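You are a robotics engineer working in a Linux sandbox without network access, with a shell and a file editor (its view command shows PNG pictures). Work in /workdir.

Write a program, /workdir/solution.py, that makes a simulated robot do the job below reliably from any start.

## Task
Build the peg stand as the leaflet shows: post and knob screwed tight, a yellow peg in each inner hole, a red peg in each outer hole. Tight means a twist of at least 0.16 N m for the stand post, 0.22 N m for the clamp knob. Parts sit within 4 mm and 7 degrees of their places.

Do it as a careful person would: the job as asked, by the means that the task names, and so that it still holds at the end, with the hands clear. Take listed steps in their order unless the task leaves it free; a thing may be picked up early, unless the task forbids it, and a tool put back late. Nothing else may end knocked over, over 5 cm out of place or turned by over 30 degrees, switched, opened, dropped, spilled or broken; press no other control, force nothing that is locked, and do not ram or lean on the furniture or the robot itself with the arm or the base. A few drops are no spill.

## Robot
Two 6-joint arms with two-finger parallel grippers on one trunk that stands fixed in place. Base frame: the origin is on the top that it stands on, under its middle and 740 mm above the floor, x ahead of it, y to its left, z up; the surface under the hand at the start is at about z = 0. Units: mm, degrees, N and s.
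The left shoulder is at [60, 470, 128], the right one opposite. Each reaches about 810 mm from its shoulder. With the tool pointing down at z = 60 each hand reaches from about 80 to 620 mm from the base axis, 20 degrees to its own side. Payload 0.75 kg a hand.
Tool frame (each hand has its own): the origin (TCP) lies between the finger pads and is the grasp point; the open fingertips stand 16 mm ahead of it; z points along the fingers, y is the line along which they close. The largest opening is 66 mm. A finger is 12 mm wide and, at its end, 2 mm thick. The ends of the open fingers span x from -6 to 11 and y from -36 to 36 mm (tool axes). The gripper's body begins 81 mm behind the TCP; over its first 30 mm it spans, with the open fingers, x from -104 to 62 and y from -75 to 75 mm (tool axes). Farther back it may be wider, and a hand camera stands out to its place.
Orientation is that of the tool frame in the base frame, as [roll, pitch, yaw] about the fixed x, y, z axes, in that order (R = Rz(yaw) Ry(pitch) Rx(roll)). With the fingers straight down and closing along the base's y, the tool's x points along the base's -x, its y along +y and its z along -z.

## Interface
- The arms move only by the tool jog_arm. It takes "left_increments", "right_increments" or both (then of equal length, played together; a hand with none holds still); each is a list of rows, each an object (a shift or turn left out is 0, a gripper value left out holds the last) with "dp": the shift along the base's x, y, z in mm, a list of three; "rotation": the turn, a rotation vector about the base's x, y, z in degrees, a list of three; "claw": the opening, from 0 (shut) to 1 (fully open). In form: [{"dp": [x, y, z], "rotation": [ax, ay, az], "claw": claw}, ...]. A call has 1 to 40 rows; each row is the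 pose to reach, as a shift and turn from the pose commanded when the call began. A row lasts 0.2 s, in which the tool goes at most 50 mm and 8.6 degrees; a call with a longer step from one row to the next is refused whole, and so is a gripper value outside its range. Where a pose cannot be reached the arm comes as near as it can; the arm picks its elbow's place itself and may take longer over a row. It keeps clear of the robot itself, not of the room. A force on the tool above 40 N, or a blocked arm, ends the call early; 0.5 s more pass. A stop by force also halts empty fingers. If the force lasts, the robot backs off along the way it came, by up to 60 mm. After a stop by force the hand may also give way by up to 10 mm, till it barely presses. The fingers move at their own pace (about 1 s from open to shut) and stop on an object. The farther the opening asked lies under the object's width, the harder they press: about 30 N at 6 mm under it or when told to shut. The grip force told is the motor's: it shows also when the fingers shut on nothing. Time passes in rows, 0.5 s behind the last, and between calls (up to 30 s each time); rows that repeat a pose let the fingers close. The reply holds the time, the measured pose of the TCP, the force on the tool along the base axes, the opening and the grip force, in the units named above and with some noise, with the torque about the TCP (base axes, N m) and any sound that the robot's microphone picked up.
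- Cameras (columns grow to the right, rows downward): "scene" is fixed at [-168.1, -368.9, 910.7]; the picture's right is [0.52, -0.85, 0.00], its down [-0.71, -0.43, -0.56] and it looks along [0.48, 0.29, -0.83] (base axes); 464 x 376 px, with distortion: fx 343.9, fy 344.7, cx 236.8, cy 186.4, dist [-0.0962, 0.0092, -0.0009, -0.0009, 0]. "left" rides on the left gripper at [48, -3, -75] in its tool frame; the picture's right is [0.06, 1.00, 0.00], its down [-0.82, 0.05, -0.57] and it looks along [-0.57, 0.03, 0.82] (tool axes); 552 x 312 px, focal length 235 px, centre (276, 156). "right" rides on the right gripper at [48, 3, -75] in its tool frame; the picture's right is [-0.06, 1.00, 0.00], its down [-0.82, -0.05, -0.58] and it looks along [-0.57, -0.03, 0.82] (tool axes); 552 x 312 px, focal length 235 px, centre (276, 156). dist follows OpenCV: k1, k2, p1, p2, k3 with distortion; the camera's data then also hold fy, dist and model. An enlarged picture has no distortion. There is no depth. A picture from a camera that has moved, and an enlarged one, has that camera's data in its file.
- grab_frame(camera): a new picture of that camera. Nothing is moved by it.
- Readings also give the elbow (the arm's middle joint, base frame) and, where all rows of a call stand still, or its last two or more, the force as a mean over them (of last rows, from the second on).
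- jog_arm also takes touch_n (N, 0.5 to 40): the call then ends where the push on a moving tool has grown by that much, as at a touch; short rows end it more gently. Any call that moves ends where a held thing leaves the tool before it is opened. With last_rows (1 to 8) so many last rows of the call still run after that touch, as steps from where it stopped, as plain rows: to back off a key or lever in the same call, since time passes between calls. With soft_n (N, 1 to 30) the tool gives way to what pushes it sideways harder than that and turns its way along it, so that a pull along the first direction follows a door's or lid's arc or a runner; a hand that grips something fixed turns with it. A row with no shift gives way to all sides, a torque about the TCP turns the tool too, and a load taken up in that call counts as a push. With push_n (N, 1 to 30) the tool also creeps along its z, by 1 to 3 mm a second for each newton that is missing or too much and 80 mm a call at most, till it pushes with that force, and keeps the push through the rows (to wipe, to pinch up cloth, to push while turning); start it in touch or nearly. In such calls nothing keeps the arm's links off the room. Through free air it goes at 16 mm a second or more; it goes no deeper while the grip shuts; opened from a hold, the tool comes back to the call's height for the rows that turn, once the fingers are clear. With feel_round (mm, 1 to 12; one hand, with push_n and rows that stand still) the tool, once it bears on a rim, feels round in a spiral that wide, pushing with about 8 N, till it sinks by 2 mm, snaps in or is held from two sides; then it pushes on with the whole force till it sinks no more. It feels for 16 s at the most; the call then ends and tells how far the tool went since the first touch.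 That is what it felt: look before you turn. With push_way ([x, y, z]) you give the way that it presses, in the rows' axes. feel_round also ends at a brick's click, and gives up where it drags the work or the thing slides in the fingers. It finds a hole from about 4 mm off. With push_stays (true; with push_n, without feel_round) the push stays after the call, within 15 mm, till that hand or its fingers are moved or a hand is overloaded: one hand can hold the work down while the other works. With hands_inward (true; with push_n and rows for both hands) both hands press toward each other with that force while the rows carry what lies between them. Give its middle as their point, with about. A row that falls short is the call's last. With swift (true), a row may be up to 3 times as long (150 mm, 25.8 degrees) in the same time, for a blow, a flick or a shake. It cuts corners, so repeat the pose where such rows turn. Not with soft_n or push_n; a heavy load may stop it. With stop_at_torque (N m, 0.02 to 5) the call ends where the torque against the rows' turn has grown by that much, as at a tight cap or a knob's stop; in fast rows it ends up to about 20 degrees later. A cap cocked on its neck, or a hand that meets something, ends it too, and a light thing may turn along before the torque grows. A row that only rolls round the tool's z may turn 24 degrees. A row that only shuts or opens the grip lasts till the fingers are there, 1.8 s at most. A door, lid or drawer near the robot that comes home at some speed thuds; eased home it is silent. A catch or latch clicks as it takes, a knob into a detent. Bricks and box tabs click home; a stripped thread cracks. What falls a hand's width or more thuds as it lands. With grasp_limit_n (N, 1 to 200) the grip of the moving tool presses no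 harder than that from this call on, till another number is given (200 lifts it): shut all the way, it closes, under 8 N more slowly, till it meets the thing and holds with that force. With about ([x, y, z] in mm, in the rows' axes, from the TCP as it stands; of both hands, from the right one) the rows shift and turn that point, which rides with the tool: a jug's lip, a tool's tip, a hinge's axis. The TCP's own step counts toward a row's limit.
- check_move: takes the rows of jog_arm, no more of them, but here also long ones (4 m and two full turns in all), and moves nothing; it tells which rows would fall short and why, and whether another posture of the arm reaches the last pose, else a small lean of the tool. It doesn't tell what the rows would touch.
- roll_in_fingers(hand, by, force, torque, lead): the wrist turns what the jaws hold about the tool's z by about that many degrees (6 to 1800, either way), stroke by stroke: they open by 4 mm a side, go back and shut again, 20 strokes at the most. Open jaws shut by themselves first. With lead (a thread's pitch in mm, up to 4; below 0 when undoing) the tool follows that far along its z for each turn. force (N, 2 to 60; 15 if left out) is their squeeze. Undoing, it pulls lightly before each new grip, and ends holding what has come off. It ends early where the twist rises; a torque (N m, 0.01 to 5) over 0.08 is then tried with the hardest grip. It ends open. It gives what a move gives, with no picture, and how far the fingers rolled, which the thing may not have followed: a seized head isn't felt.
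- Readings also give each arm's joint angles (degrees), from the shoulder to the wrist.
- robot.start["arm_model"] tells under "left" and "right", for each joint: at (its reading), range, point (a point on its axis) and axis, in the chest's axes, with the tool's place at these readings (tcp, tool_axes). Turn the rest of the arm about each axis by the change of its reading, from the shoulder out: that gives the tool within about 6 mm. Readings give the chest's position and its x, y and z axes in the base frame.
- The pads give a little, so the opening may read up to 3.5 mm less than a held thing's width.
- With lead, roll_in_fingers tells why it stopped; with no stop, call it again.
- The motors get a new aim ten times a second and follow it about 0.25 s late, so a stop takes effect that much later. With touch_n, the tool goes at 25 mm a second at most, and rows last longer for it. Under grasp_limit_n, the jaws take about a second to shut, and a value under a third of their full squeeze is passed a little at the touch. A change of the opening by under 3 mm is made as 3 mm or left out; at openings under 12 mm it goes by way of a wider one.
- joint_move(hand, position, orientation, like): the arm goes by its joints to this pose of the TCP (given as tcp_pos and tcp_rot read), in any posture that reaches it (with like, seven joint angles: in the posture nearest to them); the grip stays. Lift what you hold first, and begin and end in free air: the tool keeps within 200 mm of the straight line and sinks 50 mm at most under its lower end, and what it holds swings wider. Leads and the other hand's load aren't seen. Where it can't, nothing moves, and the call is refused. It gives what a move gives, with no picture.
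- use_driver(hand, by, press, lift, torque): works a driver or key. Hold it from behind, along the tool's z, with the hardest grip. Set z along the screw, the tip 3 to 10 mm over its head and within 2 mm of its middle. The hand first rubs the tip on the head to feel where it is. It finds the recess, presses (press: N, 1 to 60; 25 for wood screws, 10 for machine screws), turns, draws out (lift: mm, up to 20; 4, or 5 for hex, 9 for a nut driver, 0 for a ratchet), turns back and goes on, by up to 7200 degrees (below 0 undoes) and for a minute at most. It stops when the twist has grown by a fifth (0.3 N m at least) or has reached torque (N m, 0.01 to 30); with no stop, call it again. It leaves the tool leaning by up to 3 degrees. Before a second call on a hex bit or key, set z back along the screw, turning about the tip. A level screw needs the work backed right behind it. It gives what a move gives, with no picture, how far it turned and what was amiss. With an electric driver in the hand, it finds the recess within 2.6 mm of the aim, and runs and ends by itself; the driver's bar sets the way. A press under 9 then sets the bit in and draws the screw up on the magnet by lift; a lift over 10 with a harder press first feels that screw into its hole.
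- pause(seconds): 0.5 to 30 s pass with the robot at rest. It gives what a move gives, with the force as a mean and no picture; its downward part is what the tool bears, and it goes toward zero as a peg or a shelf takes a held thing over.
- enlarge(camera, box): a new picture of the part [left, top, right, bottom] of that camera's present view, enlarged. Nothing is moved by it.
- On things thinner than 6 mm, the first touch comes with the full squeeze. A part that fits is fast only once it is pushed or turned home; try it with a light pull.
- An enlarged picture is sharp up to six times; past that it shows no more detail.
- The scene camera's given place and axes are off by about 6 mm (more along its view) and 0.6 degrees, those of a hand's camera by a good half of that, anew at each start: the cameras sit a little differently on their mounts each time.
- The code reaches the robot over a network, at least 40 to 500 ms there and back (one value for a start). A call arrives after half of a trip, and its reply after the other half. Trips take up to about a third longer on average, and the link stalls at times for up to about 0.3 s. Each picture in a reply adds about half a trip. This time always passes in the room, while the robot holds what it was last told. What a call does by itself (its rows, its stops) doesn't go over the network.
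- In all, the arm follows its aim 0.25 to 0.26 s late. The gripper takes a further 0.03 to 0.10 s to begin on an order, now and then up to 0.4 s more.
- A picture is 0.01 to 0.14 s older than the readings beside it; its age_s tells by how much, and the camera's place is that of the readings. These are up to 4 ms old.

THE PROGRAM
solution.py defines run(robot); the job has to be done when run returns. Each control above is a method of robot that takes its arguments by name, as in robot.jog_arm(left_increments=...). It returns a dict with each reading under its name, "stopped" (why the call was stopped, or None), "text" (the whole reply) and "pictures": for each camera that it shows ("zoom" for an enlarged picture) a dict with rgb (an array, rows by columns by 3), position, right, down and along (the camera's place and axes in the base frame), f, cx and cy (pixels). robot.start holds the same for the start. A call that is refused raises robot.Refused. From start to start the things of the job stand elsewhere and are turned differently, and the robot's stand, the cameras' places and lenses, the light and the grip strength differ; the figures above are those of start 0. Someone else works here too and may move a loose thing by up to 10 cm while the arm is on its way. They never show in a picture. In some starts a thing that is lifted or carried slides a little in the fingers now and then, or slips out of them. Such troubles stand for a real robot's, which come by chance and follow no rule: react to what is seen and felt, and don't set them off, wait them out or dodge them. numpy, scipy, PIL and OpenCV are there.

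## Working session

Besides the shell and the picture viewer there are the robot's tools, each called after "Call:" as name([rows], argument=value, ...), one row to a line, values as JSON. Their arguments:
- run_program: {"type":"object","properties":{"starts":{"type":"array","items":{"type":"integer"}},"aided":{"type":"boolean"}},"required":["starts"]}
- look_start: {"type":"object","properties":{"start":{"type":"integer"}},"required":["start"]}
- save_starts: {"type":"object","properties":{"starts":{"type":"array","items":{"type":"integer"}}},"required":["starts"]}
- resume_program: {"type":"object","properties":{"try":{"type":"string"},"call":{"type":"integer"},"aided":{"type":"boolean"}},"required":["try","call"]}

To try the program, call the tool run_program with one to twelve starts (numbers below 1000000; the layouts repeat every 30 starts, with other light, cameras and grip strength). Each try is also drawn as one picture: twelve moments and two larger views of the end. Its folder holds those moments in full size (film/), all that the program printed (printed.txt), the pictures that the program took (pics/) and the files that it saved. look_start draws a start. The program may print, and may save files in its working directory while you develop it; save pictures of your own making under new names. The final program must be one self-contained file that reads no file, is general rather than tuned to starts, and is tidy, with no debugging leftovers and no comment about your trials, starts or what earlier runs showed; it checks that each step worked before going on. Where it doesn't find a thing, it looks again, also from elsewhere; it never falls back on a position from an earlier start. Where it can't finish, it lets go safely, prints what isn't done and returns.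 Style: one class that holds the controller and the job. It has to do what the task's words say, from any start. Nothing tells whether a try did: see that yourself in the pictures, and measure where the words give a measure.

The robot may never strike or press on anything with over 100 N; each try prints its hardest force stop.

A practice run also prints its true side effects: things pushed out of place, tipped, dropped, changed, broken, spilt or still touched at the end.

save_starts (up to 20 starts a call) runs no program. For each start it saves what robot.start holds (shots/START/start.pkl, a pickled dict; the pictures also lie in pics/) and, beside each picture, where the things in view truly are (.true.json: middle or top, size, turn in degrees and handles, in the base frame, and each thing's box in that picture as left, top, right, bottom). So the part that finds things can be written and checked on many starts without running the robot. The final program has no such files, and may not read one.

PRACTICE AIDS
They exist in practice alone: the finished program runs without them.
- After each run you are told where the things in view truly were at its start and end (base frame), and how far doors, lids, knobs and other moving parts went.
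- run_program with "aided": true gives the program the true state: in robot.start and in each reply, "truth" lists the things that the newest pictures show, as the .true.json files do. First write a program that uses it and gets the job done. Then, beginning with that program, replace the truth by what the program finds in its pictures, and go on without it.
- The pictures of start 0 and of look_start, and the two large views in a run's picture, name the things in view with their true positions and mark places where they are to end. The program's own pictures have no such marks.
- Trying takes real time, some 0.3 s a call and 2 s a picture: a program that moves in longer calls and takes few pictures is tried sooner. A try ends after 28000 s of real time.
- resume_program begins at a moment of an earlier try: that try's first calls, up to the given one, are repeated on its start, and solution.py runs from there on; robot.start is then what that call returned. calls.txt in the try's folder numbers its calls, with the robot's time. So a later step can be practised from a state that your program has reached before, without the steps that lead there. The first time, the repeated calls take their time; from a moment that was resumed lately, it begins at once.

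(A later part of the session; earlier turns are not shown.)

```bash
cd /workdir && cat src/d_kin.py src/e_world.py
```

```text
# ---------------------------------------------------------------- the arms

HANDS = ("left", "right")
SHOULDER = {"left": np.array([60.0, 470.0, 128.0]), "right": np.array([60.0, -470.0, 128.0])}
MIRROR = {"left": np.array([-1, 1, 1, -1, 1, -1]), "right": np.ones(6)}
UPPER_ARM, FOREARM, HAND_LENGTH = np.array([59.55, 0.0, 300.0]), 300.0, 199.7
LINKS = np.array([0 * Z, UPPER_ARM, FOREARM * Z, 0 * Z, 0 * Z, HAND_LENGTH * Z])
JOINT_AXES = np.array([Z, Y, Y, Z, Y, Z])
JOINT_CROSS = np.array([cross_matrix(axis) for axis in JOINT_AXES])
BORNE = np.array([0.8, 0.75, 0.9]) * (np.arange(6)[:, None] <= [1, 2, 5])  # kg of upper arm, forearm and hand on each joint
HAND_WEIGHT_AT = np.array([-8.0, 0.0, -115.0, 1.0])
JOINT_RANGE = np.array([[-172, 172], [-101, 68], [20, 175], [-172, 172], [-103, 124], [-172, 172]]) * DEG
FRICTION = np.array([0.36, 0.55, 0.45, 0.18, 0.12, 0.36]) * DEG
ROLL_FRICTION = 0.11  # N m
GIVE = np.array([0.6, 0.15, 0.14, 0.9, 0.55, 0]) * DEG  # how far a joint gives for each N m
# What the readings don't know: joint offsets, flex for each N m, the base's pose, and a rest that changes on the way.
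ARM_ERRORS = np.r_[np.array([2, 1.5, 2, 4, 3, 2, 0.08, 0.2, 0.4, 0.4]) * DEG, spread((6, 4, 2), (0.3, 0.5, 0.3)),
                   spread(0.7, 0.12)]
LEVERS = np.array([450, 450, 350, 170, 200, 90])  # about how far (mm) the hand sweeps for a radian of each joint
TRAVEL_ROOM, STRAIGHT_ELBOW, STRAIGHT_WRIST = 22.0, 29 * DEG, 13 * DEG
ATTITUDES = pointing(*np.mgrid[0:360:15, 10:120:12, 0:360:30].reshape(3, -1) * DEG)
CLEAR_SIGHT = unit([-0.33, 0, 1])  # the line from a hand's camera (tool axes) that is farthest from the fingers


def other_hand(hand):
    return HANDS[1 - HANDS.index(hand)]


def chain(hand, q):
    """For joint angles q (or arrays of them): the tool's pose, a point on each joint's axis, and the axes."""
    sin, cos = np.sin(q)[..., None, None], np.cos(q)[..., None, None]
    turns = EYE + sin * JOINT_CROSS + (1 - cos) * (JOINT_CROSS @ JOINT_CROSS)
    R, p = EYE, SHOULDER[hand]
    points, axes = np.empty((2, *q.shape, 3))
    for i in range(6):
        points[..., i, :], axes[..., i, :] = p, R @ JOINT_AXES[i]
        R = R @ turns[..., i, :, :]
        p = p + R @ LINKS[i]
    return pose(p, R), points, axes


def link_poses(hand, q):
    """The poses of the upper arm and the forearm, with z along them."""
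    _, points, axes = chain(hand, q)
    ways = unit(points[2:4] - points[1:3])
    return [pose(p, np.c_[cross_matrix(axes[1]) @ way, axes[1], way]) for p, way in zip(points[1:3], ways)]


def postures(hand, T):
    """The joint angles (elbow up; both ways of the wrist) that give the tool these poses; nan if too far."""
    x, y, z = np.moveaxis(T[..., :3, 3] - HAND_LENGTH * T[..., :3, 2] - SHOULDER[hand], -1, 0)
    upper, kink, waist = norm(UPPER_ARM), math.atan2(UPPER_ARM[0], UPPER_ARM[2]), np.arctan2(y, x)
    bend = (x ** 2 + y ** 2 + z ** 2 - upper ** 2 - FOREARM ** 2) / (2 * upper * FOREARM)
    bend = np.arccos(np.where(np.abs(bend) < 1, bend, np.nan))
    lean = np.arctan2(np.hypot(x, y), z) - np.arctan2(FOREARM * np.sin(bend), upper + FOREARM * np.cos(bend))
    R = hinge(Y, -lean - bend) @ hinge(Z, -waist) @ T[..., :3, :3]
    return np.stack([np.stack([waist, lean - kink, bend + kink, np.arctan2(s * R[..., 1, 2], s * R[..., 0, 2]),
                               s * np.arccos(R[..., 2, 2].clip(-1, 1)), np.arctan2(s * R[..., 2, 1], -s * R[..., 2, 0])], -1)
                     for s in (1, -1)], -2)


def gravity_moments(tool, points, axes):
    """The moment (N m) of the arm's own weight about each joint."""
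    centres = np.concatenate([(points[..., 1:3, :] + points[..., 2:4, :]) / 2, (tool @ HAND_WEIGHT_AT)[..., None, :3]], -2)
    levers = BORNE @ centres - BORNE.sum(1)[:, None] * points
    return (axes[..., 1] * levers[..., 0] - axes[..., 0] * levers[..., 1]) * 9.81e-3


def friction(hand, q):
    """How far each joint trails its command when it moves: more for the two that bear the arm's weight."""
    load = np.abs(gravity_moments(*chain(hand, q))[1:3]) / [5.0, 3.2]
    return FRICTION * np.r_[1, 0.45 + 0.55 * load, 1, 1, 1]


def joint_command(hand, q, lag):
    """The pose to command so that the joints come to rest at q, each trailing by lag."""
    return chain(hand, q + lag - GIVE * gravity_moments(*chain(hand, q)))[0]


def strain(hand, q, force):
    """By how much the joints' commands must lead for the tool to press with this force."""
    tool, points, axes = chain(hand, q)
    return GIVE * (np.cross(axes, tool[:3, 3] - points) @ force) / 1000


def sharpen(hand, q, told):
    """Joint readings made finer with the reading of the tool's pose."""
    tool, points, axes = chain(hand, q)
    per_mm = 0.3 * DEG
    rows = np.vstack([np.cross(axes, tool[:3, 3] - points).T * per_mm, axes.T, np.eye(6)])
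    miss = np.r_[(told[:3, 3] - tool[:3, 3]) * per_mm, turn_vector(told @ inverse(tool)), np.zeros(6)]
    return q + np.linalg.lstsq(rows, miss, rcond=None)[0]


def joint_effects(hand, q):
    return np.c_[np.eye(6), np.diag(gravity_moments(*chain(hand, q)))[:, 1:5]]


def true_tool(arm, errors, q=None):
    """The tool's true pose at the readings q, and the twists by which the arm's errors move it."""
    effects = arm.effects if q is None else joint_effects(arm.hand, q)
    tool, points, axes = chain(arm.hand, (arm.q if q is None else q) + effects @ errors[:10])
    shoulder = pose(SHOULDER[arm.hand])
    T = shoulder @ nudge(errors[10:16]) @ inverse(shoulder) @ tool @ arm.residue
    T = pose(T[:3, 3] + errors[16:19], turn(errors[19:]) @ T[:3, :3])
    return T, np.c_[np.vstack([np.cross(points, axes).T, axes.T]) @ effects, adjoint(shoulder), adjoint(pose(T[:3, 3]))]


def reach(arm, T):
    """The readings, for both ways of the wrist, at which the tool is truly at these poses; nan if out of range."""
    shoulder = pose(SHOULDER[arm.hand])
    T = pose(T[..., :3, 3] - arm.errors[16:19], turn(-arm.errors[19:]) @ T[..., :3, :3])
    q = postures(arm.hand, shoulder @ inverse(shoulder @ nudge(arm.errors[10:16])) @ T @ inverse(arm.residue))
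    q = wrap(q - arm.errors[:6] - gravity_moments(*chain(arm.hand, q)) * np.r_[0, arm.errors[6:10], 0])
    return np.where((joint_margins(q) > 2 * DEG).all(-1, keepdims=True), q, np.nan)


def sweep(change):
    """About how far (mm) the hand moves, at most, when the joints change by so much."""
    return np.abs(change) @ LEVERS


def joint_margins(q):
    return np.minimum(q - JOINT_RANGE[:, 0], JOINT_RANGE[:, 1] - q)


def awkwardness(q):
    """A cost for postures near the joints' ends, with a stretched elbow or wrist or a twisted forearm; inf for nan."""
    bends = np.abs(q[..., [2, 4]])
    tight = np.concatenate([16 * DEG - joint_margins(q), np.array([41, 28]) * DEG - bends], -1).clip(0)
    cost = ((tight / (10 * DEG)) ** 2).sum(-1) + 0.15 * q[..., 3] ** 2
    return np.where((bends > [STRAIGHT_ELBOW, STRAIGHT_WRIST]).all(-1), cost, np.inf)


def nearest(arm, T, start):
    """The readings nearest to start at which the tool is at T, or None."""
    return min((q for q in reach(arm, T) if np.isfinite(q).all()), key=lambda q: norm(q - start), default=None)


def edge_toward(arm, T, start):
    """Readings close to start at which the tool is as nearly at T as can be, and by how much (mm) it misses."""
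    q, weights = start, np.r_[np.ones(3), np.full(3, 100.0)]
    for _ in range(5):
        tool, twists = true_tool(arm, arm.errors, q)
        rows = weights[:, None] * (adjoint(pose(-tool[:3, 3])) @ twists[:, :6])
        miss = weights * np.r_[T[:3, 3] - tool[:3, 3], turn_vector(T @ inverse(tool))]
        step = np.linalg.solve(rows.T @ rows + 4 * np.eye(6), rows.T @ miss + 4 * (start - q))
        q = np.clip(q + step.clip(-0.3, 0.3), *(JOINT_RANGE + [-2 * DEG, 2 * DEG]).T)
        if np.abs(step).max() < 1e-4:
            break
    return q, norm(miss)


# ---------------------------------------------------------------- the estimate of where everything is
# A tree of frames (hands, cameras, parts) with one covariance over all their errors.

def reserve(world, sd):
    at = slice(len(world.cov), len(world.cov) + len(sd))
    world.cov = np.pad(world.cov, (0, len(sd)))
    world.cov[at, at] = np.diag(np.square(sd))
    return at


def put(world, name, parent, T, sd, model=None):
    """Starts the estimate of a frame afresh at T in its parent's frame; sd is in its own axes."""
    node = world.nodes.get(name)
    if node is None:
        node = world.nodes[name] = Record(at=reserve(world, sd), model=model, hand=None)
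    node.parent, node.T = parent, T
    reset(world, node.at, sd)
    return node


def reset(world, at, sd):
    world.cov[at], world.cov[:, at] = 0, 0
    world.cov[at, at] = np.diag(np.square(sd))


def locate(world, name, delta=None, known=None):
    """A frame's pose with the errors delta, and how a change of these moves it (as a twist in the base frame)."""
    size = len(world.cov)
    if name is None:
        return np.eye(4), np.zeros((6, size))
    if known is not None and name in known:
        return known[name]
    node = world.nodes[name]
    own = np.zeros(node.at.stop - node.at.start) if delta is None else delta[node.at]
    if node.hand:
        G = np.zeros((6, size))
        T, G[:, node.at] = true_tool(node, node.errors + own)
    else:
        above, G = locate(world, node.parent, delta, known)
        T, G = above @ node.T @ nudge(own), G.copy()
        G[:, node.at] += adjoint(T)
    if known is not None:
        known[name] = T, G
    return T, G


def where(world, name, within=None):
    T = locate(world, name)[0]
    return T if within is None else inverse(locate(world, within)[0]) @ T


def fade(world, arm, travel):
    """Forgets that part of an arm's error which changes as its joints travel."""
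    at, kept = slice(arm.at.stop - 6, arm.at.stop), math.exp(-travel / (50 * DEG))
    arm.errors[-6:] *= kept
    world.cov[at] *= kept
    world.cov[:, at] *= kept
    world.cov[at, at] += np.diag(ARM_ERRORS[-6:] ** 2) * (1 - kept ** 2)


def loosen(world, name, sd, frame=None):
    """Admits that a frame may have moved by sd: in the given frame, else about its middle in the base's axes."""
    node, T = world.nodes[name], where(world, name)
    A = adjoint(inverse(T) @ (pose(carry(T, node.model.middle)) if frame is None else frame))
    world.cov[node.at, node.at] += (A * np.square(sd)) @ A.T


def hand_over(world, name, parent):
    """Lets a frame ride on another parent from now on, keeping what is known of it."""
    node = world.nodes[name]
    (T, G), (above, G_above) = locate(world, name), locate(world, parent)
    change = np.eye(len(world.cov))
    change[node.at] = adjoint(inverse(T)) @ (G - G_above)
    world.cov = change @ world.cov @ change.T
    node.parent, node.T = parent, inverse(above) @ T


def doubt(world, name, within, point=(0, 0, 0)):
    """The covariance of a frame's point and turn against another frame, in the base's axes."""
    T, G = locate(world, name)
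    J = adjoint(pose(-carry(T, point))) @ (G - locate(world, within)[1])
    return J @ world.cov @ J.T


def absorb(world, delta, cov):
    world.cov = (cov + cov.T) / 2
    for node in world.nodes.values():
        if node.hand:
            node.errors = node.errors + delta[node.at]
        else:
            node.T = node.T @ nudge(delta[node.at])


def correct(world, rows, misses, sd):
    """One linear measurement: rows @ errors = misses, within sd."""
    gain = world.cov @ rows.T @ np.linalg.inv(rows @ world.cov @ rows.T + np.diag(np.square(sd)))
    absorb(world, gain @ misses, world.cov - gain @ rows @ world.cov)


def relative(world, sight, delta, known):
    """A sighted part's pose in the camera's frame, and how the errors move it there."""
    (C, G_camera), (T, G) = (locate(world, n, delta, known) for n in (sight.view.camera, sight.name))
    return inverse(C) @ T, adjoint(inverse(C)) @ (G - G_camera)


def find_edges(world, sight, delta, known):
    T, J = relative(world, sight, delta, known)
    to_camera = inverse(known[sight.view.camera][0])
    middle, near = carry(T, sight.model.middle), []
    for owner, model, place in sight.view.screens:
        if owner != sight.name or model is not sight.model:
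            S = to_camera @ locate(world, owner, delta, known)[0] @ place
            centre = carry(S, model.middle)
            foot = middle * np.clip(centre @ middle / (middle @ middle), 0, 1)
            if norm(centre - foot) < model.radius + sight.model.radius * norm(foot) / norm(middle):
                near.append((model.planes, S))
    sight.edges = visible_edges(sight.view, sight.model, T, near)
    return T, J


def pixel_rows(view, seen):
    """How the pixel of a point moves with a twist in the camera's frame."""
    push = np.c_[np.eye(2), -seen[:2] / seen[2]] * view.f / seen[2]
    return np.c_[push, push @ cross_matrix(-seen)]


def pixel_doubt(sight, T, J, cov):
    rows = pixel_rows(sight.view, carry(T, sight.edges.points.mean(0))) @ J
    return rows, rows @ cov @ rows.T


def sighting(view, name, model):
    return Record(view=view, name=name, model=model, quality=0.0, edges=None)


def rough_fit(world, sights):
    """Slides each part into its place in the picture, the least doubtful first."""
    delta, cov, waiting = np.zeros(len(world.cov)), world.cov, []
    known = {}
    for sight in sights:
        T, J = find_edges(world, sight, delta, known)
        if sight.edges is not None:
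            sight.doubt = math.sqrt(np.trace(pixel_doubt(sight, T, J, cov)[1]))
            waiting.append((sight.doubt / (np.ptp(sight.edges.pixels, axis=0).min() + 5) / sight.edges.share, sight))
    waiting = [sight for _, sight in sorted(waiting, key=lambda pair: pair[0])]
    for sight in waiting:
        if sight.doubt < 2.5:
            continue
        T, J = find_edges(world, sight, delta, {})
        if sight.edges is None:
            continue
        rows, flat = pixel_doubt(sight, T, J, cov)
        if np.trace(flat) > 2.5 ** 2:
            normals = sight.edges.normals
            noise = 2.0 ** 2 * np.linalg.inv(normals.T @ normals / len(normals) + 1e-3 * np.eye(2))
            gain = cov @ rows.T @ np.linalg.inv(flat + noise)
            delta, cov = delta + gain @ best_slide(sight.view, [sight.edges], flat), cov - gain @ rows @ cov
    return delta, waiting


def fit(world, sights, least=0.55):
    """Fits the parts' edges in the pictures. Gives the errors, their covariance and how surprising they are."""
    delta, sights = rough_fit(world, sights)
    size = len(world.cov)
    information, pull = np.zeros((size, size)), np.zeros(size)
    for reach, blurs, floor in ((9, (4.5, 3.2, 2.3), 0), (6, (2.2, 1.7, 1.3), 0), (4, (1.2, 1.0), 0.8 * least),
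                                (3, (0.9, 0.9), least)):
        known = {}
        for sight in sights:
            find_edges(world, sight, delta, known)
            sight.quality = 0.0
        sights = [s for s in sights if s.edges is not None]
        for sight in sights:
            trace_edges(sight.view, sight.edges, reach)
        for blur in blurs:
            information, pull, known = np.zeros((size, size)), np.zeros(size), {}
            for sight in sights:
                T, J = relative(world, sight, delta, known)
                H, g, sight.quality = edge_equations(sight.view, sight.edges, T, blur)
                if sight.quality >= floor:
                    information += J.T @ H @ J
                    pull += J.T @ g
            pull = np.linalg.solve(np.eye(size) + information @ world.cov, pull + information @ delta)
            delta = world.cov @ pull
    return delta, np.linalg.solve(np.eye(size) + world.cov @ information, world.cov), float(delta @ pull)
```

```bash
cd /workdir && cat src/f_find.py src/f_grasp.py
```

```text
# ---------------------------------------------------------------- finding things in pictures

def grid_on(view, frame, half, step):
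    """The pixels of a grid of points in the x-y plane of a frame that is given in the camera's."""
    x, y = np.meshgrid(*(np.arange(-h, h + 0.1, step) for h in half), indexing="ij")
    return project(view, carry(frame, np.stack([x, y, 0 * x], -1)))


def fill_outline(image, points, value=1.0):
    cv2.fillConvexPoly(image, cv2.convexHull((points * 8).round().astype(np.int32)), value, cv2.LINE_8, 3)


def local_contrast(image, valid, radius):
    """An image less its mean round each point, taken over the valid points only."""
    blur = functools.partial(cv2.GaussianBlur, ksize=(0, 0), sigmaX=radius)
    return (image - blur(image * valid) / (blur(valid) + 1e-4)) * valid


def find_mat(view, C, guess, reach, turns):
    """The pose, near the guess, at which the mat's outline and fittings best match the greenness of a picture."""
    green = np.log((view.rgb[..., 1] + 20) / (view.rgb[..., 0] + 20))
    step, half, best = 5.0, MAT_SIZE + 40, (-np.inf, guess)
    for yaw in turns:
        M = guess @ spin(Z, yaw)
        pixels = grid_on(view, inverse(C) @ shifted(M, MAT_TOP * Z), half + reach, step)
        valid = ((pixels > 0) & (pixels < view.size - 1)).all(-1) * (sample(view.rgb, pixels).max(-1) > 45).astype(np.float32)
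        seen = local_contrast(sample(green, pixels), valid, 5).clip(-0.1, 0.1)
        eye = carry(inverse(M), C[:3, 3])
        expected = np.zeros((2 * half / step).astype(int) + 1, np.float32)
        for model in (MAT, *RAILS, *RACKS):
            cast = eye + (model.corners - eye) * (MAT_TOP - eye[2]) / (model.corners[:, 2:] - eye[2])
            fill_outline(expected, (cast[:, 1::-1] + half[::-1]) / step, 1.0 if model is MAT else -0.5)
        score = cv2.matchTemplate(seen, local_contrast(expected, np.ones_like(expected), 5), cv2.TM_CCORR)
        cell = np.unravel_index(score.argmax(), score.shape)
        if score[cell] > best[0]:
            best = score[cell], M @ pose([*(np.array(cell) * step - reach), 0])
    return best[1]


STEP, FIELD = 3.0, np.array([390.0, 600.0])  # the grid on which parts are sought, in the mat's frame
COLOURS = ("white", "green", "red", "yellow")
COLOUR = {"foot": "green", "post": "white", "hub": "green", "knob": "green", "red": "red", "yellow": "yellow", "arm": "white"}
LYING, OVER = hinge(Y, 90 * DEG), hinge(X, 180 * DEG)
# The ways in which each part can rest: its axes, the height at which its outline is, and its period in degrees.
RESTS = {"foot": [(EYE, 24, 1)], "post": [(LYING, 21, 360), (EYE, 207, 1)],
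         "hub": [(EYE, 24, 90), (OVER, 34, 90), (LYING @ hinge(Z, 45 * DEG), 34, 360)],
         "knob": [(EYE, 16, 1), (OVER, 26, 1), (hinge(Y, 115 * DEG), 26, 360)],
         "arm": [(hinge(X, k * DEG), 28, 360) for k in (0, 45, 90, 180, -90, -45)],
         **{colour: [(EYE, 76, 1), (hinge(Y, 85 * DEG), 17, 360)] for colour in ("red", "yellow")}}


def colour_maps(view):
    """How strongly (0 to 1) each pixel has each of the parts' colours, and which pixels show the table's top."""
    free = np.ones(view.rgb.shape[:2], np.float32)
    for model, place in [(LEAFLET, pose()), *(screen[1:] for screen in view.robot)]:
        for solid in model.solids:
            seen = carry(inverse(view.pose) @ place, solid)
            if (seen[:, 2] > 20).sum() > 2:
                fill_outline(free, project(view, np.maximum(seen, [-np.inf, -np.inf, 5])), 0.0)
    free = cv2.erode(free, np.ones((7, 7)), borderValue=0)
    logs = np.log(view.rgb + 12)
    on_mat = grid_on(view, inverse(view.pose) @ pose(MAT_TOP * Z), MAT_SIZE, 10.0)
    on_mat = sample(logs, on_mat)[sample(free, on_mat) > 0.9]
    plain = np.median(on_mat, 0) if len(on_mat) > 100 else np.median(logs[free > 0], 0) - [0.6, 0.35, 0.25]
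    r, g, b = np.moveaxis(logs - plain, -1, 0)
    maps = (b + 0.4) / 1.4, (g - np.maximum(r, b) - 0.06) / 0.2, (r - g - 0.75) / 0.35, (g + r / 2 - b - 0.6) / 0.7
    view.colours, view.free = dict(zip(COLOURS, np.float32(maps).clip(0, 1))), free


def mosaic(views, colour, level, known):
    """A colour's contrast as seen from above on a level, with the known parts left out."""
    total, weight = 0, 1e-4
    x, y = np.meshgrid(*(np.arange(-h, h + 0.1, STEP, np.float32) for h in FIELD), indexing="ij")
    for view in views:
        pixels = grid_on(view, inverse(view.pose) @ pose(level * Z), FIELD, STEP)
        ex, ey, ez = view.pose[:3, 3] - level * Z
        free = view.free.copy()
        for model, T in known:
            for solid in model.solids:
                fill_outline(free, project(view, carry(inverse(view.pose) @ T, solid)), 0.0)
        share = sample(cv2.erode(free, np.ones((5, 5))), pixels) * (ez ** 2 / (ez ** 2 + (x - ex) ** 2 + (y - ey) ** 2)) ** 3
        total, weight = total + share * sample(view.colours[colour], pixels), weight + share
    valid = np.float32(weight > 2e-3)
    return local_contrast(np.float32(total / weight), valid, 25) * (1.6 if colour == "white" else 1.0)


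@functools.lru_cache(maxsize=None)
def templates(kind, rest):
    """For one way of lying: the part's turns, and for each what its outline from above adds and takes."""
    R, _, period = RESTS[kind][rest]
    wide = body([solid for solid in SHAPES[kind].solids if np.ptp(solid, axis=0)[:2].max() > 8])
    size, found = 2 * int(np.linalg.norm((wide.corners - wide.middle) @ R[:2].T, axis=1).max() / STEP) + 9, []
    for yaw in np.arange(0, period, min(15, 450 / wide.radius)) * DEG:
        T = pose(R=hinge(Z, yaw) @ R) @ pose(-wide.middle)
        inside = np.zeros((size, size), np.float32)
        for solid in wide.solids:
            fill_outline(inside, carry(T, solid)[:, 1::-1] / STEP + size // 2)
        inside = cv2.erode(inside, np.ones((2, 2)))
        band = cv2.dilate(inside, np.ones((7, 7))) - cv2.dilate(inside, np.ones((3, 3)))
        found.append((T, inside / inside.sum() - band / band.sum()))
    return found


def height_under(points, supports):
    """The height of the highest of the supports, or else of the table, under each point."""
    eye, heights = np.r_[points.mean(0)[:2], 2e4], np.zeros(len(points))
    for model, T in supports:
        share = ray_entry(model.planes, carry(inverse(T), eye), carry(inverse(T), points * [1, 1, 0]))
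        heights = np.maximum(heights, eye[2] * (1 - share))
    return heights


def lay_down(model, T, known):
    """The pose in which a part comes to rest when it is let down from T."""
    middle, points = carry(T, model.middle), carry(T, model.skin)
    supports = [(m, pose()) for m in (MAT, *RAILS)] + [other for other in known if 0 < height_under(middle[None], [other]) < 60]
    slopes = np.c_[np.ones(len(points)), points[:, :2] - middle[:2]]
    rise, dx, dy = linprog([1, 0, 0], -slopes, points[:, 2] - height_under(points, supports),
                           bounds=[(None, None), *[(-0.25, 0.25)] * 2]).x
    return pose(middle + rise * Z, turn([dy, -dx, 0])) @ pose(-middle) @ T


def test_pose(views, kind, T, sd, known):
    """Fits a part to the pictures from a guess of its pose, and marks the fit from 0 to 1."""
    model, world, sights = SHAPES[kind], Record(nodes={}, cov=np.zeros((0, 0))), []
    part = put(world, "part", None, T, np.zeros(6), model)
    loosen(world, "part", sd)
    for i, stored in enumerate(views):
        view = Record(**{**vars(stored), "camera": i, "screens": stored.robot + [(None, *other) for other in known]})
        put(world, i, None, view.pose, spread(1.0, 0.05))
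        sight = sighting(view, "part", model)
        find_edges(world, sight, None, {})
        if sight.edges is not None and sight.edges.share > 0.25:
            sights.append(sight)
    sights = sorted(sights, key=lambda s: -len(s.edges.points) * s.edges.share)[:5]
    delta, cov, surprise = fit(world, sights, least=0.3)
    absorb(world, delta, cov)
    fitting, count, coloured, outer = 0.0, 15, 0, 8
    for edges, view in [(s.edges, s.view) for s in sights if s.edges is not None]:
        aside = edges.normals * (1.5 + 1.5 * edges.scale[:, None])
        inside, outside = (sample(view.colours[COLOUR[kind]], (edges.pixels + s * aside)[:, None]) for s in (-1, 1))
        fitting, count = fitting + edges.trust.sum(), count + len(edges.trust)
        coloured, outer = coloured + ((inside - outside)[edges.outer] > 0.08).sum(), outer + edges.outer.sum()
    return Record(mark=min(fitting / count - surprise / 1000, coloured / outer + 0.1), T=part.T, cov=world.cov[part.at, part.at])


def find_part(views, kind, known, least):
    """The best fit (in the mat's frame) of one more part of a kind beside the known ones, or None."""
    model, guesses = SHAPES[kind], []
    alike = [other for other in known if (other[0].tint == model.tint).all()]
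    known = known + [(m, pose()) for m in (*RAILS, *RACKS, LEAFLET)]
    maps = {level: mosaic(views, COLOUR[kind], level, alike) for _, level, _ in RESTS[kind]}
    for rest, (_, level, _) in enumerate(RESTS[kind]):
        for T, template in templates(kind, rest):
            score = cv2.filter2D(maps[level], -1, template, borderType=cv2.BORDER_CONSTANT)
            for _ in range(3):
                cell = np.unravel_index(score.argmax(), score.shape)
                place = np.r_[np.array(cell) * STEP - FIELD, 0]
                guesses.append(Record(score=score[cell], rest=rest, T=shifted(T, place), place=place, upright=level > 50))
                cv2.circle(score, (int(cell[1]), int(cell[0])), 8, -1.0, -1)
    guesses = sorted((g for g in guesses if g.score > 0.12), key=lambda g: -g.score)
    for _ in range(6):
        if not guesses:
            break
        first, tried, fits = guesses[0], [], []
        for g in [g for g in guesses if norm(g.place - first.place) < 25 and g.score > 0.9 * first.score - 0.12]:
            if all(g.rest != other.rest or gap_between(g.T, other.T)[1] > 100 * DEG for other in tried):
                tried.append(g)
                T = shifted(g.T, (MAT_TOP - carry(g.T, model.corners)[:, 2].min()) * Z) if g.upright else lay_down(model, g.T, known)
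                fits.append(test_pose(views, kind, T, spread((5, 5, 1), 0.7) if g.upright else spread((4, 4, 5), (5, 5, 4)), known))
        best = max(fits, key=lambda found: found.mark)
        if best.mark > least:
            return best
        guesses = [g for g in guesses if norm(g.place - first.place) >= 25]
    return None


# ---------------------------------------------------------------- grasps and seats

ROUND = spin(Z, np.arange(0, 360, 15) * DEG)
PEGS = ("yellow", "red")
ALIKE = {**dict.fromkeys(SHAPES, ROUND), **dict.fromkeys(PEGS, ROUND[::12]), "hub": ROUND[::6], "arm": ROUND[:1]}  # turns that change nothing
LOOKALIKES = {"arm": spin(X, np.array([math.pi]), -6 * Z),
              **dict.fromkeys(PEGS, np.concatenate([ROUND[2:12:2], pose(np.outer([5, 10, 16, 23, 30, 38, 46], Z))]))}
# Where the pads may close: the point between them, the line along which they close, the width there, a cost for
# putting the part in when it is held there, and the least and greatest angle of the fingers from straight down.
PEG_HOLDS = [((0, 0, z), T[:3, 1], 25, *rest) for T in ROUND[:12] for z, *rest in ((74, 0, 0, 60), (68, 1, 70, 110))]
HOLDS = {"post": [((0, 0, z), Y, 22, abs(z - 105) / 60, 0, 180) for z in (75, 105, 135)],
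         "hub": [((0, 0, 13), Y, 58, 0, 0, 180), ((-21, 0, 13), Y, 17, 0.8, -170, 180)],
         "knob": [((0, 0, 19), Y, 31.8, 0, 0, 70), ((0, 0, 14), Y, 31.8, 1, 80, 120), ((0, 0, 2), Y, 48.4, 3, 0, 180)],
         "arm": [((x, 0, -6), *rest, -170, 180) for x, *rest in ((45, Y, 27, 0), (89, Y, 27, 2.5), (43, Z, 11.3, 0.5), (89, Z, 11.3, 2.5))],
         **dict.fromkeys(PEGS, PEG_HOLDS)}
GOOD_ENOUGH, TOO_DEAR = 5.5, 14.0  # costs of a move: up to which it is made with one grasp, and at all
BACK, RISE = 55.0, 60.0  # how far the hand stands off before it grasps, and how far it lifts


def seat(on, places, depth, play, pivot, rest=0.0, gap=0.0, tip=(0, 0, 0), aim=0.7, keyed=False, snug=0.0):
    """How a part fits on another. Its tip, aimed that closely, sinks by depth, the last of it snugly; it is let go
    from a gap and rests that much above its place until it is screwed down; it has some play about a pivot; and
    unless it is keyed, it may be turned any way about its axis."""
    return Record(on=on, places=places, depth=depth, play=spread(*play), pivot=np.array(pivot, float), rest=rest,
                  gap=gap, tip=np.array(tip, float), aim=aim, keyed=keyed, snug=snug)


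SEATS = {"post": seat("foot", [pose(26.3 * Z)], 8.7, (0.3, (0.8, 0.8, 0)), 5 * Z, rest=5.0),
         "hub": seat("post", [pose(200 * Z)], 46.0, ((0.8, 0.8, 0.3), (0.7, 0.7, 4)), 0 * Z, gap=4.0),
         "arm": seat("hub", [Q @ pose([12.15, 0, 34]) for Q in QUARTERS], 18.0, ((0.4, 0.4, 0.8), (1.2, 2.5, 1.2)),
                     (6.5, 0, -20), tip=(6.5, 0, -29.6), keyed=True),
         "knob": seat("post", [pose(234 * Z)], 4.3, (0.7, (2, 2, 0)), 0 * Z, rest=7.7),
         **{colour: seat("arm", [pose([x, 0, -61.7]) @ QUARTERS[1]], 61.4, (0.5, (1.5, 1.5, 4)), 61 * Z, aim=1.0, keyed=True, snug=14.0)
            for colour, x in zip(PEGS, (63, 115))}}
# What is screwed: the twist it needs (N m), the height of the TCP on it, its width there, its pitch, the most strokes.
SCREWS = {"post": Record(twist=0.16, height=208.0, width=32.0, pitch=1.25, strokes=11),
          "knob": Record(twist=0.22, height=24.5, width=31.8, pitch=1.0, strokes=17)}


@functools.lru_cache(maxsize=None)
def grasps(kind):
    """The tool's poses in a part's frame at which the hand holds it and touches it nowhere else."""
    found, points = [], SHAPES[kind].skin
    for (centre, across, width, lever, least, most), side, depth in itertools.product(HOLDS[kind], (1, -1), (7, 11, 13.5)):
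        hand = gripper(width + 3.6)
        for angle in np.arange(least, most + 1, 10) * DEG:
            way = hinge(across, -angle) @ (Y if across[2] else -Z)
            T = pose(centre, np.c_[np.cross(side * across, way), side * across, way]) @ pose([-1.5, 0, -depth])
            inside = carry(inverse(T), points)
            if clearance(hand.ends.planes, inside).min() > 1.3 and clearance(hand.bulk.planes, inside).min() > 5:
                found.append(Record(T=T, width=width, opening=float(np.clip(width + 16, 36, 66)), lever=lever,
                                    cost=((depth - 7) / 5) ** 2, tilt=abs(angle), askew=np.eye(4)))
    return found


@functools.lru_cache(maxsize=None)
def loose_grasps(kind):
    """The grasps, and more with the hand leaning sideways, so that the part turns as the fingers close."""
    leans = [spin(X, angle * DEG, 7 * Z) for angle in (-14, 14)]
    return grasps(kind) + [Record(**{**vars(hold), "T": hold.T @ S, "askew": S, "cost": hold.cost + 4})
                           for hold in grasps(kind) for S in leans]


@functools.lru_cache(maxsize=None)
def lying(kind):
    """The poses over the mat's middle in which a part can be put down."""
    model, found = SHAPES[kind], []
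    for R, level, period in RESTS[kind] + [(LYING, 0, 360)] * (kind == "hub"):
        if level < 50 and not (kind == "arm" and 0.3 < abs(R[2, 1]) < 0.9):
            T = lay_down(model, pose(R=R) @ pose(-model.middle), [])
            found += list(spin(Z, np.arange(0, period, 30) * DEG) @ T)
    return np.array(found)


def room_between(first, second, least):
    """The clearance between two hands that hold one part, also while either comes or goes; any value under least will do."""
    room, points = np.inf, gripper_skin(second.opening)
    for backs in ((0, 0), (18, 0), (0, 18), (36, 0), (0, 36), (BACK, 0), (0, BACK)):
        T = pose(backs[0] * Z) @ inverse(first.T) @ second.T @ pose(-backs[1] * Z)
        if room > least:
            room = min(room, clearance(gripper(first.opening).body.planes, carry(T, points)).min())
    return room


def cheapest_hold(own, steps, limit=TOO_DEAR):
    """The cost and first stance of the best hold, each with its own cost, for all of the steps (see stances)."""
    bound, found = own + sum(step.bound for step in steps), None
    for (k,) in cheapest(bound, 200):
        if bound[k] > limit - 0.3:
            break
        if all(step.best(k) for step in steps) and own[k] + sum(step.best(k).cost for step in steps) < limit:
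            limit, found = own[k] + sum(step.best(k).cost for step in steps), steps[0].best(k)
    return limit, found
```

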